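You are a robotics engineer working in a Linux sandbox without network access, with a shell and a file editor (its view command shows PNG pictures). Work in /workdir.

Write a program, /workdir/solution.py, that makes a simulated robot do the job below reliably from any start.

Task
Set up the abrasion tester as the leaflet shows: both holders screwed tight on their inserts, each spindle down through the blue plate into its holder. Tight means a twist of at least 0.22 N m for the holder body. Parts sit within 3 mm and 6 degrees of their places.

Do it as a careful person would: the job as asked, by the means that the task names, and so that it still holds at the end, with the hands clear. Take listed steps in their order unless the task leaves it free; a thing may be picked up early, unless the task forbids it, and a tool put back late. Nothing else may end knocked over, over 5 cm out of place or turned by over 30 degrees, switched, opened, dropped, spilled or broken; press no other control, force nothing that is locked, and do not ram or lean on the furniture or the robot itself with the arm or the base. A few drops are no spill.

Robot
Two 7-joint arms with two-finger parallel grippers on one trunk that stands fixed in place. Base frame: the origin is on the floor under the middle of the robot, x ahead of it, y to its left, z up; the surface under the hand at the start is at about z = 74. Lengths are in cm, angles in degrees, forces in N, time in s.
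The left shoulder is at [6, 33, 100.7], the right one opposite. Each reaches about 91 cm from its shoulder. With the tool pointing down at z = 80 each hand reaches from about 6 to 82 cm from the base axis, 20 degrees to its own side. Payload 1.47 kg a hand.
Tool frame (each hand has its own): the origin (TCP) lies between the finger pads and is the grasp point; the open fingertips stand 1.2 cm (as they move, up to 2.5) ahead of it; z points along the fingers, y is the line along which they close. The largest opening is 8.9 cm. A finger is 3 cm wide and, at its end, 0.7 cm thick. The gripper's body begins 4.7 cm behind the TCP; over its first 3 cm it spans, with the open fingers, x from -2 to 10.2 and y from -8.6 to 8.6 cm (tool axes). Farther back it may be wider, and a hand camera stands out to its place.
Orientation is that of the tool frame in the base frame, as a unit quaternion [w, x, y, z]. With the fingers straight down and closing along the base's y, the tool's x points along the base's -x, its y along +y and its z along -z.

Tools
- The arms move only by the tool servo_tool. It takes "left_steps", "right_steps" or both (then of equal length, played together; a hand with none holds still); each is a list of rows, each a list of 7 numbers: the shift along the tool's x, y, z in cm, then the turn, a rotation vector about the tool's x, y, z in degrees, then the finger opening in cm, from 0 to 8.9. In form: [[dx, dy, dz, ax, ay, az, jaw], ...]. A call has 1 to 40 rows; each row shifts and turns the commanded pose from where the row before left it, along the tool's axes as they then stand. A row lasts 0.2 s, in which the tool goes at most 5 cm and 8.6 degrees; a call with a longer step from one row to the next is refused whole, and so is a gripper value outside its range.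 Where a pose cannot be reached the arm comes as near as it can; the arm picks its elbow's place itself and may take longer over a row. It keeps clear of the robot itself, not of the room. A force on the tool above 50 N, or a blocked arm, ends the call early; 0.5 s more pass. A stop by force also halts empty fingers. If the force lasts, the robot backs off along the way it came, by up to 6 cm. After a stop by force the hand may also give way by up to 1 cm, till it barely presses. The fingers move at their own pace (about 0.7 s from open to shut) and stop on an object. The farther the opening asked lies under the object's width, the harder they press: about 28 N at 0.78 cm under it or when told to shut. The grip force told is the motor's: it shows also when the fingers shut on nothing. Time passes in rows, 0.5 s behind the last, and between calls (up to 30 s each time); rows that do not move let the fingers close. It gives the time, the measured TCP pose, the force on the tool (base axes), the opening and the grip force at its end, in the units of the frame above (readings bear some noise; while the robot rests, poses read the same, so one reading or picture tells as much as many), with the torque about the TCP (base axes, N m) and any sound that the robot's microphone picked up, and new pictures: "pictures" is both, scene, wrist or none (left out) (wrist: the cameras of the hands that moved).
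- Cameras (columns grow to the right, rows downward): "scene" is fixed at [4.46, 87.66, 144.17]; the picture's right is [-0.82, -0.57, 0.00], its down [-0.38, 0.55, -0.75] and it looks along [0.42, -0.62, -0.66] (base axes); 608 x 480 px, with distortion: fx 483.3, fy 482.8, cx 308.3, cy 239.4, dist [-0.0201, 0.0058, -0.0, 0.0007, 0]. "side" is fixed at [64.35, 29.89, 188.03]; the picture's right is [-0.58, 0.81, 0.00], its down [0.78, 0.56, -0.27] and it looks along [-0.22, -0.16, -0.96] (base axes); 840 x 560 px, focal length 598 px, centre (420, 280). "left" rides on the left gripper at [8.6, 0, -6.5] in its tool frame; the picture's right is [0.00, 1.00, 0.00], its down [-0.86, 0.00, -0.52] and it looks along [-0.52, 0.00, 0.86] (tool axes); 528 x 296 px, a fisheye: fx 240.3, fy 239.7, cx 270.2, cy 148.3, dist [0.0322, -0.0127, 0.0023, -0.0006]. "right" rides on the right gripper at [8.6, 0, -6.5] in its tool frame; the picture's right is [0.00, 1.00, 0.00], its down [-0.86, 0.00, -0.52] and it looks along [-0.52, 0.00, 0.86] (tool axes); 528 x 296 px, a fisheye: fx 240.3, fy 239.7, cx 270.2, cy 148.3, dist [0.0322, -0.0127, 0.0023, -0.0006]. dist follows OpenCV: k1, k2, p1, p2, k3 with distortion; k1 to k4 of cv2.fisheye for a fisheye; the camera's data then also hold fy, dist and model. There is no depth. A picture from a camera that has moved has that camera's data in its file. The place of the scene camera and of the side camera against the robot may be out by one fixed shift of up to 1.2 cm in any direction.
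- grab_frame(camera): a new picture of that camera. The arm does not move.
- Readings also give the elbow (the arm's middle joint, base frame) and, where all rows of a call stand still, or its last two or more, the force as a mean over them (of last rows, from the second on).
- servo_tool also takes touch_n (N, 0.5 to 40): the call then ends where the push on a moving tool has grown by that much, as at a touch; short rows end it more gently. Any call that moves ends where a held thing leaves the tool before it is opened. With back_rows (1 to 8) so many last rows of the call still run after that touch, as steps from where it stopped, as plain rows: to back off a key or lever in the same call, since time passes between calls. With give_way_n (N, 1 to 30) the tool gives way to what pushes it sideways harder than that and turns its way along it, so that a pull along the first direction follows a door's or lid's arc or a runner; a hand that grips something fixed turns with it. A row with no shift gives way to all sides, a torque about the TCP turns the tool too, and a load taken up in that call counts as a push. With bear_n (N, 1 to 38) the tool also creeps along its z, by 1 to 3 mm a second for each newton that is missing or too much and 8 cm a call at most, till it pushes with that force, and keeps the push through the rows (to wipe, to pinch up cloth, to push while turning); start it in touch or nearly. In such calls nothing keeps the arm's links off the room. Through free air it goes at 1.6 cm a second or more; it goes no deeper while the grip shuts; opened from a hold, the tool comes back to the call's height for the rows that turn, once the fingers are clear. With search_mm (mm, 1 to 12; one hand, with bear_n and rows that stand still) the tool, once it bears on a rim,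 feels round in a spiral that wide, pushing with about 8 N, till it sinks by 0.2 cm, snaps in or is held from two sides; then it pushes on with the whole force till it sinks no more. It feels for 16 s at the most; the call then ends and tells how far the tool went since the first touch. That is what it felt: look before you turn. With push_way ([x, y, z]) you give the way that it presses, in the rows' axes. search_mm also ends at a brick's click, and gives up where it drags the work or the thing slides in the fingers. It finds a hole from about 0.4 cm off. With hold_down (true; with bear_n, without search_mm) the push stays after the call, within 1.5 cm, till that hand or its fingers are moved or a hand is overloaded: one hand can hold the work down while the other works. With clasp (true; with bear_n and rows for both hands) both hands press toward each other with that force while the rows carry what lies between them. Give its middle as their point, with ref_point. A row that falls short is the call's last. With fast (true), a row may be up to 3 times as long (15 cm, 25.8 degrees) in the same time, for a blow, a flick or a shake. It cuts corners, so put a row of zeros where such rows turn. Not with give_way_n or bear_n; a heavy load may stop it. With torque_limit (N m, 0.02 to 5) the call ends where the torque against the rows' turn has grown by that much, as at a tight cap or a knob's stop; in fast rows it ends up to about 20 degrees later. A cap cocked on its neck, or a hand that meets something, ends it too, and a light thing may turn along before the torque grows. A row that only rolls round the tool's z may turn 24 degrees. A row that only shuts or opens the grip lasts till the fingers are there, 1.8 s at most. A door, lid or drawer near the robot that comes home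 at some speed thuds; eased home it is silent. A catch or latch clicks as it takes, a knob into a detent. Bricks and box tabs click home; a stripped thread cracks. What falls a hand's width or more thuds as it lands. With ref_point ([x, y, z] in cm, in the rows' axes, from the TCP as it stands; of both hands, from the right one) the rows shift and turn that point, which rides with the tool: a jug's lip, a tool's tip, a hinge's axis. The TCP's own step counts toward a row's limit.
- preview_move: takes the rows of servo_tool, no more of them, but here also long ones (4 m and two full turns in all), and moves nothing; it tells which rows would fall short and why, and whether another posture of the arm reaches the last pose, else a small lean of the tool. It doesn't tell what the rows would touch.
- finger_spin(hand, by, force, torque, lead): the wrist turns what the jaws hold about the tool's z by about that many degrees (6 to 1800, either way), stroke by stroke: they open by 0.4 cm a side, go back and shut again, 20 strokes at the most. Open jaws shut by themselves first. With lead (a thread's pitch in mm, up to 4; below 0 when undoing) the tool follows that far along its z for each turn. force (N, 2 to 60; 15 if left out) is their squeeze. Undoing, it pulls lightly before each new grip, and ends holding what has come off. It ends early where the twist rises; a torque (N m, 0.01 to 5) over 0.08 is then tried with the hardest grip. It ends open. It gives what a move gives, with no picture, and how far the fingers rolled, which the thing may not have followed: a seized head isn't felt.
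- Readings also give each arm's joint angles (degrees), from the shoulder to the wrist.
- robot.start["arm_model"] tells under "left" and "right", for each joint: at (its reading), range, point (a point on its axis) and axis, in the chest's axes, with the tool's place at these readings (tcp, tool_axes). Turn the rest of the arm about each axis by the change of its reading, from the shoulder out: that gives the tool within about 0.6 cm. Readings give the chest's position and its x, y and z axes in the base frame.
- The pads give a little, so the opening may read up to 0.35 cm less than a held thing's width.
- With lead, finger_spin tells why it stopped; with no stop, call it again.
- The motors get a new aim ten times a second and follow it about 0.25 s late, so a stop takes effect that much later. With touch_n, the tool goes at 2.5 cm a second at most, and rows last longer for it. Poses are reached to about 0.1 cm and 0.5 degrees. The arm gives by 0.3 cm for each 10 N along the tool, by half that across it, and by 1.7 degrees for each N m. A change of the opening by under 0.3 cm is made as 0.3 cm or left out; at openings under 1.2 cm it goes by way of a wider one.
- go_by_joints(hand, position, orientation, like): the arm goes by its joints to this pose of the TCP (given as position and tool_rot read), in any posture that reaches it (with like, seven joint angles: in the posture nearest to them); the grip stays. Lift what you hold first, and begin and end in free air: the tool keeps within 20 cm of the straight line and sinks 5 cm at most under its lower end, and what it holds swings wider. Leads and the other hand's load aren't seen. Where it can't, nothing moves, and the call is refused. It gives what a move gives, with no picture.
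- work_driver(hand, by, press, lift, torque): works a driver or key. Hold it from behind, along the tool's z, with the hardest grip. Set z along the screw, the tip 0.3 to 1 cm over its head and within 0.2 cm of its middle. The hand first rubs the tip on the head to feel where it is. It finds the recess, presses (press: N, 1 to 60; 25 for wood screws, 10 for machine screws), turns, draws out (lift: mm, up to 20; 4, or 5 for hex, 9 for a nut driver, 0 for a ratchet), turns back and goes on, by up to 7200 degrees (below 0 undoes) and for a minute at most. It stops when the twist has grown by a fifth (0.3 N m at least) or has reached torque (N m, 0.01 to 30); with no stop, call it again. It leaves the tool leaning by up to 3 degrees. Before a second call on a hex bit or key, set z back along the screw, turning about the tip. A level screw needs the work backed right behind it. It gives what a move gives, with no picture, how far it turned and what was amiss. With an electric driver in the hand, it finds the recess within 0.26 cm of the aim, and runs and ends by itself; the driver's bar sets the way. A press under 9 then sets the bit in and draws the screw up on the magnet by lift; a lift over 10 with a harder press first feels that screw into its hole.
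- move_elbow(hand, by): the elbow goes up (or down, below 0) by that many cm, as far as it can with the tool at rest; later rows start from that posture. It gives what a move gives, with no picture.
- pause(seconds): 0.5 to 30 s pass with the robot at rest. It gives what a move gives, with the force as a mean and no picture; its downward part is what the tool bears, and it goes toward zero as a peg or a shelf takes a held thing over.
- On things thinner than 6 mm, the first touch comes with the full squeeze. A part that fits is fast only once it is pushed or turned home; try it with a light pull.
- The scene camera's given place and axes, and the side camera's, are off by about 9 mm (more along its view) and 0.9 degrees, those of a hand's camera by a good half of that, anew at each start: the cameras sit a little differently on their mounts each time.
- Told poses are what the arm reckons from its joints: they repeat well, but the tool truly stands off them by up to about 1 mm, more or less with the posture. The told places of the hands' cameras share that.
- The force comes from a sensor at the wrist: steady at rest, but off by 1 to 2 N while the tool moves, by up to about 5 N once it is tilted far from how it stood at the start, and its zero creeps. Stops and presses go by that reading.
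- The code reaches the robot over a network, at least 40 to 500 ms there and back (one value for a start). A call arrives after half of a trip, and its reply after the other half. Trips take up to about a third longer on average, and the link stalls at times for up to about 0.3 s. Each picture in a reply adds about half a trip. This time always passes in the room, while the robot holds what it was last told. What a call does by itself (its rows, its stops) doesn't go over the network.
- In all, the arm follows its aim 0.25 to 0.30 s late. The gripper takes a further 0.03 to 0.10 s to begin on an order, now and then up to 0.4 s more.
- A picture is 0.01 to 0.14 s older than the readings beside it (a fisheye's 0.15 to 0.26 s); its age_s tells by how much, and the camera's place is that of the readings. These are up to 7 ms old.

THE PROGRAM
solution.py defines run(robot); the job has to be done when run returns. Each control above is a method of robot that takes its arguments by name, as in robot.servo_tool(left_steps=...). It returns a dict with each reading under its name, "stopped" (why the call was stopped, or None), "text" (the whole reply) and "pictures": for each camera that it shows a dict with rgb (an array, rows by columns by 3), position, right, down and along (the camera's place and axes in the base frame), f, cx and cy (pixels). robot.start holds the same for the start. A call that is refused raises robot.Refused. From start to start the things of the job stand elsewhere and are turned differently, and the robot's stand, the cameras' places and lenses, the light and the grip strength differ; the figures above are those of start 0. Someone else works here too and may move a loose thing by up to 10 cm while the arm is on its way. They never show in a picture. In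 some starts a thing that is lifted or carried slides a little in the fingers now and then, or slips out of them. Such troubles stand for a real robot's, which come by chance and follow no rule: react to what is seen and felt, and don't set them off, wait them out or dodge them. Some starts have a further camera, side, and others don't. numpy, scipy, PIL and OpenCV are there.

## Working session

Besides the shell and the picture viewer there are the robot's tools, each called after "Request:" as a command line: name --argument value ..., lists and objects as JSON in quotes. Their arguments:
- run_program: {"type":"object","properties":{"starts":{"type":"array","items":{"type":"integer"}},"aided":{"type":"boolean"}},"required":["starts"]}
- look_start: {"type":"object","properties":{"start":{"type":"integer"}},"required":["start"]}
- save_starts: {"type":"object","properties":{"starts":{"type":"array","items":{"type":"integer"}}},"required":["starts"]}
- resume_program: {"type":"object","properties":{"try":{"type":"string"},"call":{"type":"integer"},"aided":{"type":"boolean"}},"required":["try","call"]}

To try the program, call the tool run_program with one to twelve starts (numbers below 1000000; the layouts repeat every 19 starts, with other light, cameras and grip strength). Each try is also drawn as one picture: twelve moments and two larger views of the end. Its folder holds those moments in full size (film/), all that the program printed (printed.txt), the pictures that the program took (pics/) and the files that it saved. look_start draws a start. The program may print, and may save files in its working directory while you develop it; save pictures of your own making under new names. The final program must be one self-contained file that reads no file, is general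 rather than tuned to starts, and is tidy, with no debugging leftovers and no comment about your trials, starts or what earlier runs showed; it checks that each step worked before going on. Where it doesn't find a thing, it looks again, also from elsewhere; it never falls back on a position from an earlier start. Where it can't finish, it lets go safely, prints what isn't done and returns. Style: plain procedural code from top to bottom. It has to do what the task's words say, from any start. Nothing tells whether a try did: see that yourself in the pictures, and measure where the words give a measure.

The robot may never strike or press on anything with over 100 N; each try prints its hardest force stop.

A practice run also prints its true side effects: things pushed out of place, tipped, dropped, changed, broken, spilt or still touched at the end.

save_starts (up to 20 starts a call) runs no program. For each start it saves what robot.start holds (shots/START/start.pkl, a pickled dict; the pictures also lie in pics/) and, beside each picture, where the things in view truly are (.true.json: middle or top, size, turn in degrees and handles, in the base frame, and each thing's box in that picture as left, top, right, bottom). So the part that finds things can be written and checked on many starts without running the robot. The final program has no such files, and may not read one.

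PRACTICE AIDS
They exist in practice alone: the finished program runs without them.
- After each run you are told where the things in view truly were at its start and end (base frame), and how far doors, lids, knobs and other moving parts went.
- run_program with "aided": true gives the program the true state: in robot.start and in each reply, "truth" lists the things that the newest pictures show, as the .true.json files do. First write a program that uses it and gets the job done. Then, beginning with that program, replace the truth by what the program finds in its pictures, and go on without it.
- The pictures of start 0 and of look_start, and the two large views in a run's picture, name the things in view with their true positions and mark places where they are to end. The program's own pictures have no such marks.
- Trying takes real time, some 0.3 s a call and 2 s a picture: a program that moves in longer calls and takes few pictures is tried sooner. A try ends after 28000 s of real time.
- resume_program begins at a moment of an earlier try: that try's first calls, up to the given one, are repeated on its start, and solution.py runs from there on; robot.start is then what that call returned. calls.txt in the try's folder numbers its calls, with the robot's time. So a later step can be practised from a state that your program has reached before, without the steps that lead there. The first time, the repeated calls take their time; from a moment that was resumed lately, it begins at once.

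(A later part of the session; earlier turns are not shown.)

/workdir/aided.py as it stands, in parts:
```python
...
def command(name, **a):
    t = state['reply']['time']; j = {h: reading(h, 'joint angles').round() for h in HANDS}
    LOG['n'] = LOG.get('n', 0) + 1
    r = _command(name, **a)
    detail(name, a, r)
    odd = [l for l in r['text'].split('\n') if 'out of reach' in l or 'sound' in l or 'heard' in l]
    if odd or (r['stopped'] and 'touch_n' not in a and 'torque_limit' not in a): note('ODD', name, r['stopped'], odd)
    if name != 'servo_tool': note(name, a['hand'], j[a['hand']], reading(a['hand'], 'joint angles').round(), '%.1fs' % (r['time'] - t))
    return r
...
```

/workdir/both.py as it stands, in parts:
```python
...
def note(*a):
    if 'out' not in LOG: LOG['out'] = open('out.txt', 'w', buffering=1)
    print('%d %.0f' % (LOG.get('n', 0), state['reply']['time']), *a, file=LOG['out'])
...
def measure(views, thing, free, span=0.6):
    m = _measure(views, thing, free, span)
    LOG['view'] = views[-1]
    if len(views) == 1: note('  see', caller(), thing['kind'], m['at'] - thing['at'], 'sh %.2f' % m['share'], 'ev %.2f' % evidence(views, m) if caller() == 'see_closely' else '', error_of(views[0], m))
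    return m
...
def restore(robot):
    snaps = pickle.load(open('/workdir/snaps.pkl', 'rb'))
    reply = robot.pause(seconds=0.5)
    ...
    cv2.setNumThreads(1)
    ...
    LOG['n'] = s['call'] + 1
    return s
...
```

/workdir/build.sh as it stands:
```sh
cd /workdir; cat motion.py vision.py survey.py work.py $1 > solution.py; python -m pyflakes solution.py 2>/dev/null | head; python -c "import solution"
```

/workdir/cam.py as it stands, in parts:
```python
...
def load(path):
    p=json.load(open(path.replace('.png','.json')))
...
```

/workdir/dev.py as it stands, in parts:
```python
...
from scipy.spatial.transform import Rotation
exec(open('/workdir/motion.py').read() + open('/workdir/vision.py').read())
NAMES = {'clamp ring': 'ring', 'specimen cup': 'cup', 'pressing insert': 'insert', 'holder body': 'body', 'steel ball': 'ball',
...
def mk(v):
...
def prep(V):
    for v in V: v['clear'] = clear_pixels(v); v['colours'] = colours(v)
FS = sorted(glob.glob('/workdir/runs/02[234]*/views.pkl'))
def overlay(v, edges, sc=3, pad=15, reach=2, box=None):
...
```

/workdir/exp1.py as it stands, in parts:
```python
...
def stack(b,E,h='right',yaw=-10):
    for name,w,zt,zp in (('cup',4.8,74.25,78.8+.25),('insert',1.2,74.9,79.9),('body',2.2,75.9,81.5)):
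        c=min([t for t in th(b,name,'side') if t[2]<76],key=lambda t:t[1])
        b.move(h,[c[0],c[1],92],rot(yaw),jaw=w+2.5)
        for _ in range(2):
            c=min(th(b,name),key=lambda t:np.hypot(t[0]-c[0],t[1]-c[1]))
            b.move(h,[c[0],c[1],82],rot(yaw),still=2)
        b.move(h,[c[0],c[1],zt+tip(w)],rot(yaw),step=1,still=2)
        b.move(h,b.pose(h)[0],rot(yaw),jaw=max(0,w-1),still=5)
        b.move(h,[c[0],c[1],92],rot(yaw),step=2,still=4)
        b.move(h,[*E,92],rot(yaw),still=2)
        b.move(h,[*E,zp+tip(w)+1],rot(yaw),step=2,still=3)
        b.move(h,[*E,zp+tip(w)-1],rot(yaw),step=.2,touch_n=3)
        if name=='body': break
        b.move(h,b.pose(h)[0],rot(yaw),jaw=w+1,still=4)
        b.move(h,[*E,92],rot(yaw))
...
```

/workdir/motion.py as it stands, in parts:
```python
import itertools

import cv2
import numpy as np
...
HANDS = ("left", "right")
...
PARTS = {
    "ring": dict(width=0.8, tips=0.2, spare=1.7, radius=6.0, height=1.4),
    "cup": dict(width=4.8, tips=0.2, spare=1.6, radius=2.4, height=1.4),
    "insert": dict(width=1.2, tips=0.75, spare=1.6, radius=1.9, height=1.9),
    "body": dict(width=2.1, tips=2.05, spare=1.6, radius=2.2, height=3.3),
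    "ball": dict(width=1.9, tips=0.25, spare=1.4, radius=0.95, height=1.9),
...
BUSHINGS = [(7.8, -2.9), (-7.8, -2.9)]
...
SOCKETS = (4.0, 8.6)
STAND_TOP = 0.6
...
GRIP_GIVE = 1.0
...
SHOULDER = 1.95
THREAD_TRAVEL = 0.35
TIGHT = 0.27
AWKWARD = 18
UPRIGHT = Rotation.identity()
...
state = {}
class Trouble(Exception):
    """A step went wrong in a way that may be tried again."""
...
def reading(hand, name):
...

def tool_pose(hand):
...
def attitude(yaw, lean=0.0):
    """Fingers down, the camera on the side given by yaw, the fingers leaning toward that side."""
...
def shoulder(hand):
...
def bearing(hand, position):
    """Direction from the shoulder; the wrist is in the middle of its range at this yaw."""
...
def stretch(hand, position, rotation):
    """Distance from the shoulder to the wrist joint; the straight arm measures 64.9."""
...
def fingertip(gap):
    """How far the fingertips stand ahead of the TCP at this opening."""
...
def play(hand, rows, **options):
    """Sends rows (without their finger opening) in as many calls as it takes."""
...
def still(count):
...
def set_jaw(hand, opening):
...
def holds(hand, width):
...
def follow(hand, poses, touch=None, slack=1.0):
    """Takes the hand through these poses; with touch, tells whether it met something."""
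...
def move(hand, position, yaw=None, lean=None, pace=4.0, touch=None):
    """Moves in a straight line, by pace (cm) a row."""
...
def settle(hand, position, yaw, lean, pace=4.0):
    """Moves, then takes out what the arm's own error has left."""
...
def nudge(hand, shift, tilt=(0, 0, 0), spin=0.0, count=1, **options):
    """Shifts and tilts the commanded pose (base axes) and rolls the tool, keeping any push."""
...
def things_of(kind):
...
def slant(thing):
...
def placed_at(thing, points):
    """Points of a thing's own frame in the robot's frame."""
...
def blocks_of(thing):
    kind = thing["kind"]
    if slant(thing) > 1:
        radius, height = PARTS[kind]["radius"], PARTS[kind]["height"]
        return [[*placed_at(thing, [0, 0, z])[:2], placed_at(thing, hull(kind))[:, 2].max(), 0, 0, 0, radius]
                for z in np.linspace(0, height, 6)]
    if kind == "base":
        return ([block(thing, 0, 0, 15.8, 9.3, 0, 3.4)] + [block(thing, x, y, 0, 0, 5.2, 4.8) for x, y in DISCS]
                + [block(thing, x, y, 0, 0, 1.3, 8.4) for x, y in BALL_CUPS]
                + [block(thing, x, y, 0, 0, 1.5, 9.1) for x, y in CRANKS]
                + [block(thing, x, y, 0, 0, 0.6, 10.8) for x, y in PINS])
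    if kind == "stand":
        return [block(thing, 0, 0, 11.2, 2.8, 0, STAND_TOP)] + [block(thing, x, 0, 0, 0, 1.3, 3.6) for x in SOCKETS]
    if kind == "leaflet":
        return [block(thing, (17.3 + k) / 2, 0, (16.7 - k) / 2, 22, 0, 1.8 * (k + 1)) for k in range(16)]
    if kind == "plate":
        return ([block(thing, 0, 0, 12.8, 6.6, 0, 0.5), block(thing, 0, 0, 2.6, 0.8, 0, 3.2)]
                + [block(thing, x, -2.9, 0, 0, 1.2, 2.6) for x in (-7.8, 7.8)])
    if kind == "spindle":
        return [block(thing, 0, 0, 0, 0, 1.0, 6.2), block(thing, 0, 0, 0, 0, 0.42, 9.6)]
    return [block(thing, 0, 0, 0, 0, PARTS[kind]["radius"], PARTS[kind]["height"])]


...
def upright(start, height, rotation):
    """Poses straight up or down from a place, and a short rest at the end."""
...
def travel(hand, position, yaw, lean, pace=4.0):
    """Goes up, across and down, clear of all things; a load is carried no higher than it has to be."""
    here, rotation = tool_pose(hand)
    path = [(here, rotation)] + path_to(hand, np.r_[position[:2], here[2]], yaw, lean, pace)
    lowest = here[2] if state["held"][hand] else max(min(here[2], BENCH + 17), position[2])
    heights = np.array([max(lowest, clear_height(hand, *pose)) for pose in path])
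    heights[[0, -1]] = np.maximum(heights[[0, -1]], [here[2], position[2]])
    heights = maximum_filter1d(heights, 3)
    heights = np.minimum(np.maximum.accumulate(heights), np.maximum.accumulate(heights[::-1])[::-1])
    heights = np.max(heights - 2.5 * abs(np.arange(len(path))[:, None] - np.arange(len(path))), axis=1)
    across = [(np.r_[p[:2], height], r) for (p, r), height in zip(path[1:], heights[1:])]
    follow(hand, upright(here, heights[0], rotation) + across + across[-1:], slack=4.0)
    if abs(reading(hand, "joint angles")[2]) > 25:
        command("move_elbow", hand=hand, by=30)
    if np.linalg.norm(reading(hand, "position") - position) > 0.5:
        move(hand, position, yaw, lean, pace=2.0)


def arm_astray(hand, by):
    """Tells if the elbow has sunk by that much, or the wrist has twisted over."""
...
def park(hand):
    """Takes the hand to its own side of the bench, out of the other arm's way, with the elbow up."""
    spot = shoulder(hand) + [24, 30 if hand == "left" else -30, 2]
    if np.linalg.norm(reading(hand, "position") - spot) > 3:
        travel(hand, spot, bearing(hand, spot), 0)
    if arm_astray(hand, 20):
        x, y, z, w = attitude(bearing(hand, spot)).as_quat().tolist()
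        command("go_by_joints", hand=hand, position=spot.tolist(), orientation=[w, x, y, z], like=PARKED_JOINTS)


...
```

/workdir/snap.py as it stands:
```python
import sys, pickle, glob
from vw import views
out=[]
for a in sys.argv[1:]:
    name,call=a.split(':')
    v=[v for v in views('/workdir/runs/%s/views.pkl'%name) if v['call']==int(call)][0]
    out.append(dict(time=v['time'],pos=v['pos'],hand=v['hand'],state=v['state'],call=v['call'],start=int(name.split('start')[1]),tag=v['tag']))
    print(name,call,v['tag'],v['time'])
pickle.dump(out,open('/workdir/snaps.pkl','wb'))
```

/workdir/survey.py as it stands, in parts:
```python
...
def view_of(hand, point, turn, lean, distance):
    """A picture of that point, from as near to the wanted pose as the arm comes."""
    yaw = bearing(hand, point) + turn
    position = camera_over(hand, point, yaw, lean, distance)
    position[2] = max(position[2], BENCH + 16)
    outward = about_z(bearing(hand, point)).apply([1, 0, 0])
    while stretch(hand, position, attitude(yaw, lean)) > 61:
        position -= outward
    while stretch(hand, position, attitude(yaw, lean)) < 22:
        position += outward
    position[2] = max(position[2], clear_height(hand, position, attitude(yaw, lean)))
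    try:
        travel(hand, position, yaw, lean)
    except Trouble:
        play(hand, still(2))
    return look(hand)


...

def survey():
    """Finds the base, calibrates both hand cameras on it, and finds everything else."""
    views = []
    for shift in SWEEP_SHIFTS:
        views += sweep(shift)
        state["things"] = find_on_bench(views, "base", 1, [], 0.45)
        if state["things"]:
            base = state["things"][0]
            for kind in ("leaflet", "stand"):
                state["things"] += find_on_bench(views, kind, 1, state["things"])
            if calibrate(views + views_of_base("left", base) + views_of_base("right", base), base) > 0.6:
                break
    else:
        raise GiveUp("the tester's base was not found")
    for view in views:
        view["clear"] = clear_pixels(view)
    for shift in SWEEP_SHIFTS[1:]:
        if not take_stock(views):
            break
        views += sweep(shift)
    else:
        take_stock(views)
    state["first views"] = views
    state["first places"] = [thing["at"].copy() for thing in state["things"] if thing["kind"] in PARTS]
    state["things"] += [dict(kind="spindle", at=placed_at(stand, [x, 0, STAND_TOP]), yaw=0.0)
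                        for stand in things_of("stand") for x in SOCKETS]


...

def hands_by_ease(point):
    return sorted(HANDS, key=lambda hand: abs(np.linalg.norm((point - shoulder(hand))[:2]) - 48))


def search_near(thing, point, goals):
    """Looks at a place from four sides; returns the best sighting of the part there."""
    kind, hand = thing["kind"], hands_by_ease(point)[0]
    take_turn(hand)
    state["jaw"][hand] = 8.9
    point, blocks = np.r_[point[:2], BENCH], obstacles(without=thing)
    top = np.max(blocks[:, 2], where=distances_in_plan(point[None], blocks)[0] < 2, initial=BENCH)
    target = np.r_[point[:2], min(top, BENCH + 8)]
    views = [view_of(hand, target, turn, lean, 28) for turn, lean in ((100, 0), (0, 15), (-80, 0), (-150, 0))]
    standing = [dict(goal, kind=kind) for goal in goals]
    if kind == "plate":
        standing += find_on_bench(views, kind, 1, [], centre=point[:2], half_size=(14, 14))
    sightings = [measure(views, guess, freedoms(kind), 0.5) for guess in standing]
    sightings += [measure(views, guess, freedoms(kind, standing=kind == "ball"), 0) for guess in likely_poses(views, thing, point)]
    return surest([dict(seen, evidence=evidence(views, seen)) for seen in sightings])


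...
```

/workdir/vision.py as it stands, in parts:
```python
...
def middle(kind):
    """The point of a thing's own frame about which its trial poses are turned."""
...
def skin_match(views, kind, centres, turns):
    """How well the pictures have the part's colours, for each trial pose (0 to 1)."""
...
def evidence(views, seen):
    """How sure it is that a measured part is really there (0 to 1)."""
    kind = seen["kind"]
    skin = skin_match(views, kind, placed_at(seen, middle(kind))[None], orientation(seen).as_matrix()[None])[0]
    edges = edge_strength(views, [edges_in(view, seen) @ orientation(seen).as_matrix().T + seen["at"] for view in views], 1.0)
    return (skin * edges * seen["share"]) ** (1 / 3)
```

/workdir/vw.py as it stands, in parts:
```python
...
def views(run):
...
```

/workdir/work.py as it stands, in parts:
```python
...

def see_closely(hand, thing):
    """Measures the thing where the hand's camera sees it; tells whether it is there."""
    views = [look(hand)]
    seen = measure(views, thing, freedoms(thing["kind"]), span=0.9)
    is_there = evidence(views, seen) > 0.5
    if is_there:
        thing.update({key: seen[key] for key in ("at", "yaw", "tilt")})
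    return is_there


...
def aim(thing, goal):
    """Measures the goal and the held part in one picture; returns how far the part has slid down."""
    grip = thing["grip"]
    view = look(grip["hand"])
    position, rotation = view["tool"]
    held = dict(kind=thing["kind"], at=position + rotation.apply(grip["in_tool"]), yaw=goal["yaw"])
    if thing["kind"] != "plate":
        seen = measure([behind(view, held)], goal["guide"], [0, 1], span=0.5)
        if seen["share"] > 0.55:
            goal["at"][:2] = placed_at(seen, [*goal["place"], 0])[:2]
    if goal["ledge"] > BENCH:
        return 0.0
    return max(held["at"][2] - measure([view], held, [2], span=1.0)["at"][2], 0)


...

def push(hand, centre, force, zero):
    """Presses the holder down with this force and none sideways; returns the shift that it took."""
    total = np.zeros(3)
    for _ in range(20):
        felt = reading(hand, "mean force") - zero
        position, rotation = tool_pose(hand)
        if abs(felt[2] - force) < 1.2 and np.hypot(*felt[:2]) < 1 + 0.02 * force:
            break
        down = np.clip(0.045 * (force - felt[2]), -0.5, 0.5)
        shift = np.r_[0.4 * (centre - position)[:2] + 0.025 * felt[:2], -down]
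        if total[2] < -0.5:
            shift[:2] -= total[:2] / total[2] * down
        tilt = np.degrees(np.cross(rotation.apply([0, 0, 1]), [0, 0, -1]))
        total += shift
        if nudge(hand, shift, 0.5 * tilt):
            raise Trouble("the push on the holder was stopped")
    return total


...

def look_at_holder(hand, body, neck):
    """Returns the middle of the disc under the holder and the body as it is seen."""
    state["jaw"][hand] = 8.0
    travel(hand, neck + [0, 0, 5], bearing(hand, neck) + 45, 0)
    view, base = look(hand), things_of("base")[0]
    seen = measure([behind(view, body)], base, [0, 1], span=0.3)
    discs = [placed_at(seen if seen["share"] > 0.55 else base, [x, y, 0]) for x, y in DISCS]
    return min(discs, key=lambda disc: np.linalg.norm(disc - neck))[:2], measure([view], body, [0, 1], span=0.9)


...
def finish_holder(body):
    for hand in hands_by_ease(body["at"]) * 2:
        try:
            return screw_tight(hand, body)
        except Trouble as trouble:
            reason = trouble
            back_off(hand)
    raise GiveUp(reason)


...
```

```bash
cd /workdir && cat > z3.py <<'E'
import glob,re,numpy as np,sys,collections
D=collections.defaultdict(list)
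for f in sorted(glob.glob('runs/03[06]_*/out.txt')):
    kind=None
    for l in open(f):
        m=re.search(r' plan (\w+)',l)
        if m: kind=m.group(1)
        m=re.search(r'see (aim|look_at_holder) (\w+) \[(.*?)\] sh (\S+) +err \[(.*?)\]',l)
        if m and m.group(2)!=kind or m and m.group(1)!='aim':
            d=np.array(m.group(3).split(),float)[:2]; e=np.array(m.group(5).split(),float)[:2]
            D[m.group(1),kind,m.group(2)].append((np.hypot(*d),np.hypot(*e),np.hypot(*(e-d)),float(m.group(4)),f[5:16],l.split()[0]))
for k,v in D.items():
    a=np.array([x[:4] for x in v]); print(k,len(v),'shift',np.percentile(a[:,0],[50,90,100]).round(2),'err',np.percentile(a[:,1],[50,90,100]).round(2),'prior err',np.percentile(a[:,2],[50,90,100]).round(2),'share',np.percentile(a[:,3],[0,10,50]).round(2))
    for x in v:
        if x[1]>0.27 or x[0]>.35: print('    ',np.round(x[:4],2),x[4:])
E
python z3.py
cat > z4.py <<'E'
from dev import *
import sys,re
np.set_printoptions(precision=2,suppress=True,linewidth=200)
R=[]
for f in sorted(glob.glob('runs/036_*/views.pkl')):
    txt=open(f.replace('views.pkl','out.txt')).read()
    for v in views(f):
        if v['tag']!='see_closely' or not re.search(r'^%d \d+   see see_closely spindle'%v['call'],txt,re.M): continue
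        state.update(v['state']); w=mk(v); prep([w])
        spots=[placed_at(things_of('stand')[0],[x,0,.6]) for x in SOCKETS]+[placed_at(things_of('plate')[0],[*b,-1.9]) for b in BUSHINGS]
        tip=w['tool'][0]
        for k,p in enumerate(spots):
            if np.linalg.norm((p-tip)[:2])>(8 if k<2 else 18): continue
            there=min(np.linalg.norm(t['at']-p) for t in w['truth'] if t['kind']=='spindle')<1.5
            s=measure([w],dict(kind='spindle',at=p,yaw=0),[0,1],.9)
            skin=skin_match([w],'spindle',placed_at(s,middle('spindle'))[None],np.eye(3)[None])[0]
            R.append(('stand' if k<2 else 'plate',there,evidence([w],s),s['share'],skin))
for k in (('stand',True),('stand',False),('plate',True),('plate',False)):
    a=np.array([r[2:] for r in R if r[:2]==k]); print(k); print(np.sort(a,0).T)
E
python z4.py
```

```text
('aim', 'ring', 'base') 48 shift [0.06 0.11 0.15] err [0.07 0.14 0.22] prior err [0.06 0.12 0.16] share [0.48 0.64 0.72]
('aim', 'cup', 'base') 48 shift [0.06 0.13 0.23] err [0.09 0.16 0.29] prior err [0.06 0.13 0.16] share [0.53 0.73 0.8 ]
     [0.23 0.29 0.07 0.54] ('036_start79', '148')
('aim', 'insert', 'cup') 45 shift [0.06 0.11 0.16] err [0.08 0.14 0.23] prior err [0.07 0.16 0.25] share [0.69 0.72 0.79]
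('aim', 'body', 'cup') 42 shift [0.07 0.17 0.68] err [0.08 0.16 0.67] prior err [0.08 0.15 0.22] share [0.6  0.7  0.78]
     [0.68 0.67 0.04 0.62] ('036_start80', '348')
('look_at_holder', 'body', 'base') 75 shift [0.07 0.11 0.16] err [0.07 0.15 0.25] prior err [0.07 0.13 0.17] share [0.67 0.8  0.87]
('look_at_holder', 'body', 'body') 75 shift [0.07 0.16 0.2 ] err [13.85 38.06 48.15] prior err [13.91 38.06 48.19] share [0.75 0.81 0.86]
     [ 0.19 15.23 15.25  0.86] ('030_start38', '345')
     [ 0.06 15.66 15.61  0.86] ('030_start38', '454')
     [ 0.11 15.62 15.58  0.84] ('030_start41', '377')
     [ 0.2  15.73 15.53  0.9 ] ('030_start41', '496')
     [ 0.09 37.34 37.38  0.84] ('030_start42', '225')
     [ 0.07 37.42 37.38  0.77] ('030_start42', '330')
     [ 0.09 17.27 17.34  0.86] ('030_start43', '273')
     [ 0.06 17.01 17.08  0.87] ('030_start43', '392')
     [ 0.09 38.1  38.04  0.82] ('030_start44', '233')
     [ 0.08 38.   38.07  0.85] ('030_start44', '365')
     [ 0.08 40.48 40.48  0.9 ] ('030_start45', '220')
     [ 0.15 40.17 40.32  0.85] ('030_start45', '347')
     [ 0.2  15.56 15.38  0.85] ('030_start51', '362')
     [ 0.08 15.65 15.58  0.81] ('030_start51', '461')
     [ 0.06 37.33 37.4   0.87] ('030_start53', '242')
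     [ 0.17 37.12 37.24  0.82] ('030_start53', '354')
     [ 0.12 37.15 37.24  0.79] ('030_start53', '372')
     [ 0.15 15.77 15.62  0.86] ('030_start56', '353')
     [1.000e-02 1.572e+01 1.573e+01 8.300e-01] ('030_start56', '455')
     [ 0.05 37.51 37.55  0.91] ('036_start72', '247')
     [3.000e-02 3.727e+01 3.729e+01 8.900e-01] ('036_start72', '349')
     [ 0.07 48.15 48.1   0.9 ] ('036_start74', '207')
     [4.000e-02 4.815e+01 4.819e+01 8.800e-01] ('036_start74', '312')
     [ 0.18 15.75 15.72  0.94] ('036_start75', '378')
     [ 0.11 15.76 15.67  0.87] ('036_start75', '510')
     [ 0.12 15.45 15.53  0.89] ('036_start76', '337')
     [ 0.08 15.7  15.62  0.82] ('036_start76', '459')
     [1.000e-02 1.532e+01 1.532e+01 8.000e-01] ('036_start77', '455')
     [1.000e-02 1.552e+01 1.553e+01 9.000e-01] ('036_start78', '389')
     [ 0.03 15.6  15.61  0.87] ('036_start78', '491')
     [ 0.2  14.07 14.18  0.93] ('036_start79', '239')
     [ 0.06 13.85 13.91  0.85] ('036_start79', '342')
     [ 0.14 37.36 37.35  0.89] ('036_start80', '235')
     [ 0.14 37.35 37.34  0.89] ('036_start80', '336')
     [ 0.12 38.16 38.28  0.92] ('036_start82', '254')
     [ 0.04 38.01 38.03  0.88] ('036_start82', '371')
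     [ 0.07 40.5  40.57  0.84] ('036_start83', '248')
     [ 0.1  40.33 40.34  0.78] ('036_start83', '363')
('aim', 'ball', 'base') 45 shift [0.06 0.1  0.15] err [0.07 0.16 0.22] prior err [0.07 0.13 0.15] share [0.73 0.78 0.85]
('aim', 'spindle', 'plate') 28 shift [0.1  0.19 0.24] err [0.08 0.2  0.22] prior err [0.08 0.16 0.17] share [0.78 0.84 0.88]
('aim', 'weight', 'plate') 27 shift [0.06 0.18 0.26] err [0.09 0.15 0.31] prior err [0.07 0.14 0.16] share [0.64 0.67 0.76]
     [0.26 0.31 0.08 0.86] ('036_start79', '666')
('stand', True)
[[0.5  0.53 0.54 0.55 0.57 0.57 0.57 0.57 0.58 0.58 0.58 0.58 0.58 0.58 0.59 0.59 0.59 0.6  0.61 0.61 0.62 0.63 0.64 0.64 0.65 0.65 0.66]
 [0.63 0.65 0.67 0.67 0.72 0.72 0.72 0.74 0.76 0.76 0.76 0.76 0.78 0.78 0.78 0.79 0.8  0.8  0.81 0.83 0.85 0.91 0.92 0.93 0.95 0.96 0.98]
 [0.48 0.5  0.51 0.52 0.53 0.54 0.54 0.54 0.56 0.56 0.57 0.57 0.57 0.57 0.58 0.58 0.58 0.59 0.59 0.59 0.59 0.59 0.62 0.63 0.63 0.69 0.71]]
('stand', False)
[[0.32 0.33 0.33 0.35 0.36 0.36 0.37 0.4  0.46]
 [0.22 0.26 0.26 0.26 0.29 0.29 0.3  0.33 0.44]
 [0.51 0.6  0.6  0.68 0.68 0.69 0.72 0.72 0.74]]
('plate', True)
[[0.   0.   0.   0.   0.   0.   0.46 0.6  0.61 0.61 0.62 0.63 0.63 0.65 0.65 0.65 0.66 0.67 0.67 0.68 0.68 0.69 0.7  0.72 0.75]
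 [0.   0.   0.   0.   0.   0.   0.67 0.7  0.7  0.7  0.78 0.79 0.79 0.83 0.83 0.83 0.85 0.85 0.88 0.88 0.89 0.9  0.93 0.94 0.95]
 [0.05 0.07 0.09 0.09 0.09 0.15 0.34 0.43 0.53 0.54 0.55 0.56 0.57 0.58 0.59 0.61 0.62 0.63 0.66 0.78 0.8  0.83 0.85 0.9  0.93]]
('plate', False)
[[0.   0.23 0.27 0.33 0.33 0.33 0.34 0.35 0.42]
 [0.   0.3  0.33 0.34 0.35 0.36 0.38 0.42 0.43]
 [0.05 0.08 0.19 0.23 0.25 0.25 0.26 0.28 0.35]]
```

```bash
cd /workdir && cat y6.py; cat two.sh; grep -h "see_closely" runs/036_*/out.txt | awk '{for(i=1;i<=NF;i++) if($i=="sh") print $5, $(i+1)}' | sort -k1,1 -k2,2n | awk '{a[$1]=a[$1]" "$2} END{for(k in a) print k, a[k]}' | cut -c1-70; cat o0.txt o1.txt | grep spindle | cut -c1-200
```

```text
from samples import *
import sys
exec(open('survey.py').read()+open('work.py').read())
np.set_printoptions(precision=1,suppress=True,linewidth=200)
S=pickle.load(open('samples.pkl','rb'))
class R: start=pickle.load(open('shots/0/start.pkl','rb'))
import os
found=pickle.load(open('found%s.pkl'%sys.argv[1],'rb')) if os.path.exists('found%s.pkl'%sys.argv[1]) else {}
for i in range(int(sys.argv[1]),len(S),2):
    s=S[i]; state.update(s['state']); state['robot']=R; kind=s['kind']; c=np.array(s['true']['centre'])
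    state['misses']=[]; state['first places']=[t['at'] for t in views('runs/031_start%s/views.pkl'%s['run'])[30]['state']['things'] if t['kind'] in PARTS and t['at'][2]<74.3] if 0 else [np.r_[t['centre'][:2],74] for t in s['views'][0]['truth'] if NAMES[t['name']] in PARTS and t['centre'][2]<76 and t['centre'][2]>70]
    thing=dict(kind=kind,yaw=s['true']['yaw']+10 if kind=='plate' else 0,at=c)
    if i not in found:
        V=use(s)[-4:]; state['misses']=[]
        centre=s['start'] if len(s['views'])==4 else np.r_[c[:2]+[2,-1.5],74]
        C=[measure(V,g,freedoms(kind,kind=='ball'),0) for g in likely_poses(V,thing,centre)]
        found[i]=surest([dict(m,evidence=evidence(V,m)) for m in C])
    m=found[i]; err=np.linalg.norm(placed_at(m,[0,0,PARTS[kind]['height']/2])-c)
    head='%d %s %d z%.1f ev %.2f err %.2f'%(i,kind,s['true']['tilt'],c[2],m['evidence'],err)
    if err>.5: print(head,'LOST'); continue
    thing.update(at_rest(thing,m,[])); 
    state['things']=[t for t in state['things'] if not t.get('gone') and not (t['kind']==kind and not t.get('set'))]+[thing]
    base=things_of('base')[0]; step=[x for x in STEPS if x[0]==kind][0]
    spots=step[2] if step[1]=='base' else DISCS if step[1]=='cup' else [(x,y+.9) for x,y in BUSHINGS]
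    goals=[dict(at=np.r_[placed_at(base,[*spots[0],0])[:2],74+step[3]],yaw=base['yaw'],ledge=74+step[5])]
    t=time.time()
    try:
        _,goal,g=next_move(kind,goals,None)
        print(head,'->',g['hand'][0],'lean %.0f/%.0f'%(g['take_lean'],g['lean']),g['pad'],'aside %.0f'%g['leave_lean'] if goal is None else 'direct','cost %.1f %.0fs'%(g['cost'],time.time()-t),flush=True)
    except GiveUp as e: print(head,'GIVEUP',flush=True)
pickle.dump(found,open('found%s.pkl'%sys.argv[1],'wb'))
export OMP_NUM_THREADS=1 OPENBLAS_NUM_THREADS=1; python $1 0 > o0.txt 2>&1 & python $1 1 > o1.txt 2>&1; wait; cat o0.txt o1.txt | sort -k2,2 -k1,1n
insert  0.05 0.64 0.72 0.74 0.74 0.74 0.75 0.75 0.75 0.75 0.75 0.75 0.
spindle  0.63 0.65 0.67 0.70 0.70 0.70 0.72 0.72 0.72 0.76 0.76 0.76 0
weight  0.87 0.88 0.89 0.89 0.89 0.90 0.90 0.91 0.91 0.91 0.92 0.92 0.
ball  0.44 0.54 0.59 0.61 0.61 0.63 0.63 0.63 0.66 0.66 0.66 0.66 0.66
body  0.80 0.82 0.82 0.82 0.83 0.83 0.85 0.85 0.85 0.86 0.86 0.87 0.87
plate  0.63 0.73 0.78 0.82 0.82 0.83 0.83 0.84 0.84 0.85 0.85 0.86 0.8
ring  0.51 0.65 0.66 0.72 0.73 0.76 0.76 0.77 0.77 0.78 0.78 0.78 0.78
cup  0.03 0.10 0.16 0.64 0.67 0.68 0.71 0.73 0.74 0.75 0.76 0.76 0.77 
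10 spindle 84 z74.9 ev 0.74 err 0.13 -> l lean -15/70 [0.  0.  1.8] direct cost 4.2 1s
20 spindle 84 z75.0 ev 0.71 err 0.20 -> r lean 45/-40 [0.  0.  2.1] direct cost 5.2 0s
28 spindle 52 z87.3 ev 0.68 err 0.12 -> l lean 15/-37 [0.  0.  1.2] direct cost 1.5 1s
30 spindle 42 z77.8 ev 0.63 err 0.12 GIVEUP
46 spindle 84 z79.8 ev 0.68 err 0.10 GIVEUP
72 spindle 84 z75.0 ev 0.74 err 0.10 -> l lean -15/69 [0.  0.  1.8] direct cost 3.8 1s
7 spindle 84 z75.0 ev 0.72 err 0.11 -> l lean -15/-98 [0.  0.  1.8] aside -15 cost 4.2 1s
11 spindle 84 z75.0 ev 0.69 err 0.10 -> r lean 45/-37 [0.  0.  2.1] direct cost 17.4 1s
27 spindle 90 z79.8 ev 0.68 err 0.13 -> l lean -15/75 [0.  0.  1.8] direct cost 6.2 0s
37 spindle 84 z75.0 ev 0.73 err 0.09 -> l lean -15/68 [0.  0.  1.8] direct cost 3.6 1s
55 spindle 84 z75.0 ev 0.71 err 0.11 -> r lean 0/84 [0.  0.  1.8] direct cost 10.4 1s
57 spindle 84 z75.0 ev 0.72 err 0.16 -> l lean 0/86 [0.  0.  1.8] direct cost 4.9 1s
59 spindle 84 z85.0 ev 0.71 err 0.18 GIVEUP
61 spindle 84 z75.0 ev 0.72 err 0.15 -> r lean -30/53 [0.  0.  1.8] direct cost 5.3 1s
63 spindle 84 z75.0 ev 0.76 err 0.16 -> l lean -15/-100 [0.  0.  1.8] aside -15 cost 6.2 1s
```

```bash
cd /workdir && mkdir -p old/036 && cp motion.py vision.py survey.py work.py old/036/ && python - <<'E'
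import re
def sub(f,a,b):
    s=open(f).read(); assert s.count(a)==1,(f,a,s.count(a)); open(f,'w').write(s.replace(a,b))
# screwing
s=open('work.py').read()
a=s.index('def push(');b=s.index('def look_at_holder')
s=s[:a]+'''def push(hand, centre, force, zero, lag):
    """Presses the holder down with this force, as far as the arm's give allows, and with none sideways.

    What the arm then lags behind its commanded place is kept up to date in lag."""
    for _ in range(20):
        felt = reading(hand, "wrist_force") - zero
        position, rotation = tool_pose(hand)
        down = np.clip(0.045 * (force - felt[2]), -0.5, min(0.5, LONGEST_LAG - np.linalg.norm(lag)))
        if abs(down) < 0.055 and np.hypot(*felt[:2]) < 1 + 0.02 * force:
            break
        shift = np.r_[0.4 * (centre - position)[:2] + 0.025 * felt[:2], -down]
        if lag[2] < -0.5:
            shift[:2] -= lag[:2] / lag[2] * down
        tilt = np.degrees(np.cross(rotation.apply([0, 0, 1]), [0, 0, -1]))
        lag += shift
        if nudge(hand, shift, 0.5 * tilt):
            raise Trouble("the push on the holder was stopped")


def turn_body(hand, degrees, count, descent=0.0):
    if nudge(hand, [0, 0, -descent], spin=degrees, count=count):
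        raise Trouble("the holder body jams")


def grip_neck(hand, neck, turn):
    """Takes the body by its neck, fingertips on its shoulder; returns the force read without load."""
    yaw = bearing(hand, neck) + turn
    move(hand, neck + [0, 0, 0.5], yaw, 0)
    zero = reading(hand, "wrist_force")
    settle(hand, neck, yaw, 0)
    set_jaw(hand, PARTS["body"]["width"] - GRIP_GIVE)
    if not holds(hand, PARTS["body"]["width"]):
        raise Trouble("the holder body is not between the fingers")
    return zero


def release_neck(hand):
    set_jaw(hand, 3.6)
    nudge(hand, [0, 0, 0.5])


def run_down(hand, neck, seated, strokes):
    """Turns the body down its thread; the push keeps the cup from turning along."""
    for _ in range(strokes):
        lag = np.zeros(3)
        push(hand, neck, 13, grip_neck(hand, neck, 135), lag)
        turn_body(hand, 270, 18, descent=0.075)
        nudge(hand, -lag)
        release_neck(hand)
        neck[2] = max(neck[2] - 0.075, seated)


def tighten(hand, neck):
    """Turns the body under a hard push; tells whether it then stands the full twist, all the way down."""
    zero, lag = grip_neck(hand, neck, 50), np.zeros(3)
    twist_zero = reading(hand, "torque")[2]
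    for _ in range(2):
        push(hand, neck, HARD_PUSH, zero, lag)
        turn_body(hand, 30, 10)
    push(hand, neck, HARD_PUSH, zero, lag)
    is_down = reading(hand, "position")[2] < neck[2] + 0.25
    turn_body(hand, -0.6, 1)
    twist = reading(hand, "torque")[2] - twist_zero
    stopped = nudge(hand, [0, 0, 0], spin=30, count=20, torque_limit=float(TIGHT - twist))
    if not stopped:
        push(hand, neck, 2, zero, lag)
    release_neck(hand)
    return is_down and "torque" in (stopped or "")


'''+s[b:]
open('work.py','w').write(s)
sub('work.py','''    for hand in hands_by_ease(body["at"]) * 2:
''','''    reaches = {hand: stretch(hand, body["at"] + [0, 0, 12], attitude(0)) for hand in HANDS}
    hands = sorted(HANDS, key=lambda hand: abs(reaches[hand] - 42))
    for hand in hands * 2 if max(reaches.values()) < 58 else hands[:1] * 4:
''')
sub('work.py','''        if seen["share"] > 0.55:
            goal["at"]''','''        if seen["share"] > 0.5 + 0.4 * np.linalg.norm(seen["at"] - goal["guide"]["at"]):
            goal["at"]''')
sub('motion.py','TIGHT = 0.27\n','HARD_PUSH = 43\nLONGEST_LAG = 3.7\nTIGHT = 0.25\n')
sub('motion.py','''    follow(hand, upright(here, heights[0], rotation) + across + across[-1:], slack=4.0)
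''','''    follow(hand, upright(here, heights[0], rotation) + across + across[-1:], slack=np.inf)
    if np.linalg.norm(reading(hand, "position") - across[-1][0]) > 4:
        inward = (shoulder(hand) + [35, 0, 0] - reading(hand, "position")) * [1, 1, 0]
        nudge(hand, 10 * inward / max(np.linalg.norm(inward), 10), count=5, touch_n=5)
        raise Trouble(f"the {hand} arm cannot reach {position.round()}")
''')
sub('motion.py','''    if np.linalg.norm(reading(hand, "position") - spot) > 3:
        travel(hand, spot, bearing(hand, spot), 0)
    if arm_astray(hand, 20):
''','''    for _ in range(2):
        if np.linalg.norm(reading(hand, "position") - spot) > 3:
            with suppress(Trouble):
                travel(hand, spot, bearing(hand, spot), 0)
    if arm_astray(hand, 20) or np.linalg.norm(reading(hand, "position") - spot) > 3:
''')
sub('motion.py','import itertools\n','import itertools\nfrom contextlib import suppress\n')
sub('survey.py','''    try:
        travel(hand, position, yaw, lean)
    except Trouble:
        play(hand, still(2))
''','''    with suppress(Trouble):
        travel(hand, position, yaw, lean)
''')
sub('survey.py','''def hands_by_ease(point):
    return sorted(HANDS, key=lambda hand: abs(np.linalg.norm((point - shoulder(hand))[:2]) - 48))


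''','')
sub('survey.py','''hands_by_ease(point)[0]
''','''HANDS[int(point[1] < 0)]
''')
sub('survey.py','''    state["things"] += [dict(kind="spindle", at=placed_at(stand, [x, 0, STAND_TOP]), yaw=0.0)
                        for stand in things_of("stand") for x in SOCKETS]
''','''    state["things"] += spindles_in_stand()
''')
sub('survey.py','''def survey():''','''def spindles_in_stand():
    return [dict(kind="spindle", at=placed_at(stand, [x, 0, STAND_TOP]), yaw=0.0) for stand in things_of("stand") for x in SOCKETS]


def survey():''')
sub('survey.py','''    sightings = [measure(''','''    if kind == "spindle":
        twins = [other["at"] for other in things_of(kind) if other is not thing]
        standing += [guess for guess in spindles_in_stand() if all(np.linalg.norm(guess["at"] - twin) > 2 for twin in twins)]
    sightings = [measure(''')
sub('vision.py','''    """How sure it is that a measured part is really there (0 to 1)."""''','''    """How sure it is that a measured part is really there (0 to 1); less can be asked of a spindle in a dark socket."""''')
sub('vision.py','''    return (skin * edges * seen["share"]) ** (1 / 3)''','''    return (skin * edges * seen["share"]) ** (1 / 3) * (1.15 if kind == "spindle" and slant(seen) < 5 else 1)''')
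sub('aided.py',"odd = [l for l in r['text'].split('\\n') if 'out of reach' in l or","odd = [l for l in r['text'].split('\\n') if ('out of reach' in l and name != 'move_elbow') or")
E
sh build.sh
cat > z5.py <<'E'
from dev import *
exec(open('survey.py').read()+open('work.py').read())
np.set_printoptions(precision=2,suppress=True,linewidth=200)
class R: start=pickle.load(open('shots/18/start.pkl','rb'))
V=[v for v in views('runs/036_start75/views.pkl') if 712<=v['call']<=718]
state.update(V[0]['state']); state['robot']=R; W=[mk(v) for v in V]; prep(W)
for g in spindles_in_stand():
    s=measure(W,g,[0,1],.5); print(s['at'],s['share'],evidence(W,s))
for h in HANDS: print([round(stretch(h,np.array([x,y,92.]),attitude(0))) for x,y in ((68,29),(52,29),(33,23),(47,10),(54,4),(62,21),(48,36))])
E
python z5.py
```

```text
[ 56.18 -11.85  74.6 ] 0.1553398058252427 0.2946790715400117
[ 55.96 -16.3   74.6 ] 0.7980769230769231 0.6932263263635687
[57, 42, 27, 43, 51, 52, 38]
[82, 71, 57, 54, 55, 72, 75]
```

```bash
cd /workdir && sed -i 's/abs(reaches\[hand\] - 42)/abs(reaches[hand] - 44)/' work.py && python snap.py 036_start77:455 && cat > x2.py <<'E'
def run(robot):
    s = restore(robot)
    body = [t for t in things_of('body') if not t.get('set')][0]
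    finish_holder(body)
    note('done', body['at'])
    hand = 'left'; neck = body['at'] + [0, 0, SHOULDER + fingertip(2.1)]
    state['jaw'][hand] = 4.5
    for force in (43, 36, 30):
        for limit in (0.22, 0.25, 0.28, 0.31, 0.34):
            zero, lag = grip_neck(hand, neck, 50), np.zeros(3)
            tz = reading(hand, 'torque')[2]
            push(hand, neck, force, zero, lag)
            F = reading(hand, 'wrist_force')[2] - zero[2]
            twist = reading(hand, 'torque')[2] - tz
            stopped = nudge(hand, [0, 0, 0], spin=30, count=20, torque_limit=float(limit - twist))
            note('force %.1f lag %.2f limit %.2f twist %.2f' % (F, np.linalg.norm(lag), limit, twist), (stopped or 'NO STOP')[:90])
            if not stopped: push(hand, neck, 2, zero, lag)
            release_neck(hand)
            if not stopped: break
E
cat aided.py resume.py x2.py > both.py; sh build.sh both.py
```

```text
036_start77 455 look_at_holder 874.6
```

Request:
resume_program --try "036_start77" --call 455 --aided true

```text
start 77: the program ran to its end; ended at 1443 s after 364 calls; force stops 0; side effects: none; picture: runs/037_start77/film.png
truly, at the start (base frame, cm): abrasion tester base middle [60.0, 26.9, 79.4], turned -179.0 degrees; guide plate middle [73.5, 58.9, 75.6], turned -21.0 degrees; steel ball middle [70.6, 7.0, 74.9], turned -56.0 degrees; steel ball middle [78.2, 10.3, 74.9], turned 122.0 degrees; steel ball middle [66.1, 3.4, 74.9], turned -36.0 degrees; clamp ring middle [49.7, 45.3, 74.7], turned -82.0 degrees; specimen cup middle [81.0, -16.9, 74.7], turned -177.0 degrees; pressing insert middle [55.3, 12.1, 74.9], turned -176.0 degrees; spindle middle [73.5, -13.2, 79.4], turned -90.0 degrees; loading weight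 middle [47.8, 10.7, 75.3], turned -120.0 degrees; clamp ring middle [45.9, 68.8, 74.7], turned -44.0 degrees; specimen cup middle [51.8, -17.5, 74.7], turned 154.0 degrees; pressing insert middle [71.4, -24.7, 74.9], turned -46.0 degrees; spindle middle [73.5, -17.8, 79.4], turned -90.0 degrees; loading weight middle [65.0, -14.0, 75.3], turned 173.0 degrees; holder body middle [45.7, -6.3, 75.6], turned 3.0 degrees
truly, at the end (base frame, cm): abrasion tester base middle [60.0, 26.9, 79.4], turned -179.0 degrees; guide plate middle [73.5, 58.9, 75.6], turned -21.0 degrees; steel ball middle [70.6, 7.0, 74.9], turned -56.0 degrees; steel ball middle [78.2, 10.3, 74.9], turned 122.0 degrees; steel ball middle [66.1, 3.4, 74.9], turned -36.0 degrees; clamp ring middle [52.2, 28.8, 78.1], turned -102.0 degrees; specimen cup middle [52.3, 28.7, 79.5], turned -65.0 degrees; pressing insert middle [69.1, 29.3, 80.0], turned -104.0 degrees; spindle middle [73.5, -13.2, 79.4], turned -90.0 degrees; loading weight middle [47.8, 10.7, 75.3], turned -120.0 degrees; clamp ring middle [67.8, 29.1, 78.1], turned -94.0 degrees; specimen cup middle [69.1, 29.3, 79.5], turned -165.0 degrees; pressing insert middle [52.3, 28.7, 80.0], turned 21.0 degrees; spindle middle [73.6, -17.8, 79.4], turned -89.0 degrees; loading weight middle [65.0, -14.0, 75.3], turned 173.0 degrees; holder body middle [52.3, 28.7, 81.2], turned 51.0 degrees
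```

```bash
cd /workdir && grep -v move_elbow runs/037_start77/out.txt | cut -c1-200; python z2.py 037; grep -n "tighten" runs/037_start77/log.txt | cut -c1-215 | sed -n 4,40p
```

```text
458 878   see look_at_holder base [ 0.02 -0.01  0.  ] sh 0.91  err [ 0.01 -0.07  0.  ] tilt 0/0
458 878   see look_at_holder body [-0.01  0.    0.  ] sh 0.81  err [15.31 -0.1   0.35] tilt 0/0
548 1056   tight True 0.01204583504008383
563 1078 MOVED pressing insert [67.7, 28.7, 80.0] [67.9, 29.0, 80.0] 0
563 1078 MOVED specimen cup [67.6, 28.7, 79.5] [67.8, 29.0, 79.5] 0
563 1078   see look_at_holder base [ 0.04 -0.02  0.  ] sh 0.88  err [ 0.03 -0.08  0.  ] tilt 0/0
563 1078   see look_at_holder body [ 0.03 -0.1   0.  ] sh 0.85  err [15.5   0.16  0.  ] tilt 0/0
563 1078 done [67.77 28.97 79.55]
578 1098 force 39.7 lag 3.70 limit 0.22 twist -0.03 stopped in row 2 (left hand): the torque grew by the amount asked; the commanded pose is n
596 1123 force 41.8 lag 3.70 limit 0.25 twist 0.01 stopped in row 2 (left hand): the torque grew by the amount asked; the commanded pose is n
613 1145 force 39.9 lag 3.70 limit 0.28 twist 0.01 stopped in row 3 (left hand): the torque grew by the amount asked; the commanded pose is n
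627 1166 force 41.4 lag 3.71 limit 0.31 twist -0.02 stopped in row 5 (left hand): the torque grew by the amount asked; the commanded pose is n
645 1192 force 39.3 lag 3.70 limit 0.34 twist -0.01 stopped in row 6 (left hand): the torque grew by the amount asked; the commanded pose is n
659 1211 force 34.9 lag 3.20 limit 0.22 twist 0.00 stopped in row 3 (left hand): the torque grew by the amount asked; the commanded pose is n
679 1238 force 35.7 lag 3.42 limit 0.25 twist -0.01 stopped in row 3 (left hand): the torque grew by the amount asked; the commanded pose is n
698 1263 force 37.2 lag 3.45 limit 0.28 twist -0.01 stopped in row 2 (left hand): the torque grew by the amount asked; the commanded pose is n
713 1285 force 36.2 lag 3.34 limit 0.31 twist 0.00 stopped in row 5 (left hand): the torque grew by the amount asked; the commanded pose is n
728 1308 force 36.1 lag 3.29 limit 0.34 twist -0.02 stopped in row 9 (left hand): the torque grew by the amount asked; the commanded pose is n
746 1333 force 30.9 lag 2.93 limit 0.22 twist 0.00 stopped in row 3 (left hand): the torque grew by the amount asked; the commanded pose is n
760 1352 force 29.0 lag 2.69 limit 0.25 twist 0.00 stopped in row 3 (left hand): the torque grew by the amount asked; the commanded pose is n
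777 1376 force 31.0 lag 2.83 limit 0.28 twist 0.06 stopped in row 3 (left hand): the torque grew by the amount asked; the commanded pose is n
790 1396 force 29.1 lag 2.62 limit 0.31 twist 0.00 stopped in row 7 (left hand): the torque grew by the amount asked; the commanded pose is n
807 1426 force 29.8 lag 2.71 limit 0.34 twist 0.00 NO STOP
79:536 1035 l nudge<push<tighten 4 [-0.05 -0.06  0.5  -0.05 -0.02  0.  ] jaw 1.1 -> [67.84 28.92 84.08] [46.4  0.2] F [-4.6 -1.5 14.7] T [0.16 0.16 0.01] gap 2.04 [-1 36  6 88 -5 56 53] 
80:537 1036 l nudge<push<tighten 4 [-0.13 -0.13  0.5   0.05 -0.11  0.  ] jaw 1.1 -> [67.84 28.92 84.07] [46.4  0.6] F [-4.1 -0.9 20.1] T [ 0.18  0.1  -0.02] gap 2.04 [-1 36  6 88 -5 55 53] 
81:538 1038 l nudge<push<tighten 4 [-0.14 -0.17  0.5   0.19 -0.29  0.  ] jaw 1.1 -> [67.87 28.93 84.06] [46.4  0.4] F [-3.  -0.8 25.5] T [0.21 0.08 0.  ] gap 2.04 [-1 36  6 88 -4 56 53] 
82:539 1039 l nudge<push<tighten 4 [-0.15 -0.18  0.5   0.27 -0.2   0.  ] jaw 1.1 -> [67.86 28.93 84.05] [46.4  0.7] F [-2.9 -0.8 31.1] T [0.17 0.06 0.01] gap 2.04 [-1 36  6 88 -4 55 53] 
83:540 1041 l nudge<push<tighten 4 [-0.16 -0.2   0.5   0.39 -0.33  0.  ] jaw 1.1 -> [67.87 28.93 84.04] [46.4  0.6] F [ 0.  -1.6 36.1] T [0.22 0.   0.  ] gap 2.04 [-1 36  6 88 -4 55 53] 
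84:541 1042 l nudge<push<tighten 4 [-0.11 -0.11  0.34  0.32 -0.3   0.  ] jaw 1.1 -> [67.87 28.93 84.03] [46.4  0.6] F [ 0.3 -1.2 39.4] T [ 0.18 -0.04  0.  ] gap 2.04 [-1 36  6 88 -5 55 53] 
85:542 1044 l nudge<push<tighten 4 [-0.06 -0.07  0.18  0.19 -0.29  0.  ] jaw 1.1 -> [67.87 28.93 84.03] [46.2  0.3] F [ 1.3 -0.9 41.7] T [ 0.17 -0.05 -0.01] gap 2.04 [-1 36  6 88 -4 56 52] 
86:543 1047 l nudge<turn_body<tighten 13 [ 0.  0.  0.  0.  0. 30.] jaw 1.1 -> [67.81 28.92 84.01] [16.6  0.6] F [ 1.1 -0.8 41.9] T [ 0.08 -0.02  0.12] gap 2.04 [-5 36 12 88 -8 56 25] 
87:544 1050 l nudge<turn_body<tighten 13 [ 0.  0.  0.  0.  0. 30.] jaw 1.1 -> [67.81 28.95 84.01] [-13.3   0.7] F [ 0.4 -1.7 42.4] T [ 0.13 -0.05  0.13] gap 2.04 [-10  37  17  88 -12  56  -2] 
88:545 1052 l nudge<turn_body<tighten 4 [ 0.   0.   0.   0.   0.  -0.6] jaw 1.1 -> [67.8  28.95 84.01] [-13.6   0.7] F [ 0.5 -1.5 42.6] T [ 0.12 -0.02  0.04] gap 2.04 [-10  37  17  88 -12  56  -3] 
89:546 1053 l nudge<tighten<screw_tight 23 [ 0.  0.  0.  0.  0. 30.] jaw 1.1 -> [67.79 29.03 84.02] [-13.6   0.5] F [-1.8 -0.6  4.9] T [ 0.05  0.1  -0.01] gap 2.04 [-11  37  19  88 -13  56  -2] stopped in row 3 (lef
90:547 1054 l set_jaw<release_neck<tighten 4 [0. 0. 0. 0. 0. 0.] jaw 3.6 -> [67.9  28.98 83.92] [-13.6   0.5] F [ 0.1 -0.9  0.5] T [0.16 0.03 0.01] gap 3.6 [-11  38  19  88 -13  56  -2] 
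91:548 1056 l nudge<release_neck<tighten 4 [ 0.   0.  -0.5  0.   0.   0. ] jaw 3.6 -> [67.88 28.98 84.45] [-13.6   0.5] F [ 0.  -0.9  0.4] T [0.15 0.02 0.  ] gap 3.6 [-11  37  19  88 -13  57  -2] 
```

```bash
cd /workdir && cat > x2.py <<'E'
def run(robot):
    s = restore(robot)
    body = [t for t in things_of('body') if not t.get('set')][0]
    hand = 'left'
    limit = 0.04
    for k in range(10):
        stopped = nudge(hand, [0, 0, 0], spin=7.5, count=5, torque_limit=float(limit))
        note('air limit %.2f' % limit, (stopped or 'NO STOP')[:20])
        limit = max(limit + (0.01 if stopped else -0.01), 0.02)
    finish_holder(body)
    neck = body['at'] + [0, 0, SHOULDER + fingertip(2.1)]
    state['jaw'][hand] = 4.5
    for force in (41, 10, 20, 30):
        limit = 0.04 + 0.007 * force
        zero, lag = grip_neck(hand, neck, 60), np.zeros(3)
        tz = reading(hand, 'torque')[2]
        for k in range(10):
            push(hand, neck, force, zero, lag)
            turn_body(hand, -0.6, 1)
            F = reading(hand, 'wrist_force') - zero
            twist = reading(hand, 'torque')[2] - tz
            stopped = nudge(hand, [0, 0, 0], spin=7.5, count=5, torque_limit=float(max(limit - twist, .02)))
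            note('force', F.round(1), 'limit %.2f twist %.2f' % (limit, twist), (stopped or 'NO STOP')[:20], reading(hand, 'torque'), reading(hand, 'position'))
            limit += 0.02 if stopped else -0.02
            if stopped:
                old, lag = lag, lag * 0.85
                nudge(hand, lag, count=4)
        push(hand, neck, 2, zero, lag)
        release_neck(hand)
E
cat aided.py resume.py x2.py > both.py; sh build.sh both.py
```

```text
(no output)
```

Request:
resume_program --try "036_start77" --call 455 --aided true

```text
start 77: the program ran to its end; ended at 1497 s after 353 calls; force stops 0; side effects: none; picture: runs/038_start77/film.png
truly, at the start (base frame, cm): abrasion tester base middle [60.0, 26.9, 79.4], turned -179.0 degrees; guide plate middle [73.5, 58.9, 75.6], turned -21.0 degrees; steel ball middle [70.6, 7.0, 74.9], turned -56.0 degrees; steel ball middle [78.2, 10.3, 74.9], turned 122.0 degrees; steel ball middle [66.1, 3.4, 74.9], turned -36.0 degrees; clamp ring middle [49.7, 45.3, 74.7], turned -82.0 degrees; specimen cup middle [81.0, -16.9, 74.7], turned -177.0 degrees; pressing insert middle [55.3, 12.1, 74.9], turned -176.0 degrees; spindle middle [73.5, -13.2, 79.4], turned -90.0 degrees; loading weight middle [47.8, 10.7, 75.3], turned -120.0 degrees; clamp ring middle [45.9, 68.8, 74.7], turned -44.0 degrees; specimen cup middle [51.8, -17.5, 74.7], turned 154.0 degrees; pressing insert middle [71.4, -24.7, 74.9], turned -46.0 degrees; spindle middle [73.5, -17.8, 79.4], turned -90.0 degrees; loading weight middle [65.0, -14.0, 75.3], turned 173.0 degrees; holder body middle [45.7, -6.3, 75.6], turned 3.0 degrees
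truly, at the end (base frame, cm): abrasion tester base middle [60.0, 26.9, 79.4], turned -179.0 degrees; guide plate middle [73.5, 58.9, 75.6], turned -21.0 degrees; steel ball middle [70.6, 7.0, 74.9], turned -56.0 degrees; steel ball middle [78.2, 10.3, 74.9], turned 122.0 degrees; steel ball middle [66.1, 3.4, 74.9], turned -36.0 degrees; clamp ring middle [52.2, 28.8, 78.1], turned -102.0 degrees; specimen cup middle [52.3, 28.7, 79.5], turned -65.0 degrees; spindle middle [73.5, -13.2, 79.4], turned -90.0 degrees; loading weight middle [47.8, 10.7, 75.3], turned -120.0 degrees; clamp ring middle [67.8, 29.1, 78.1], turned -94.0 degrees; specimen cup middle [67.6, 29.0, 79.5], turned 49.0 degrees; spindle middle [73.6, -17.8, 79.4], turned -89.0 degrees; loading weight middle [65.0, -14.0, 75.3], turned 173.0 degrees; holder body middle [52.3, 28.7, 81.2], turned 51.0 degrees; holder body middle [67.6, 29.0, 81.2], turned -63.0 degrees; leaflet middle [91.7, 18.2, 87.3], turned -92.0 degrees
```

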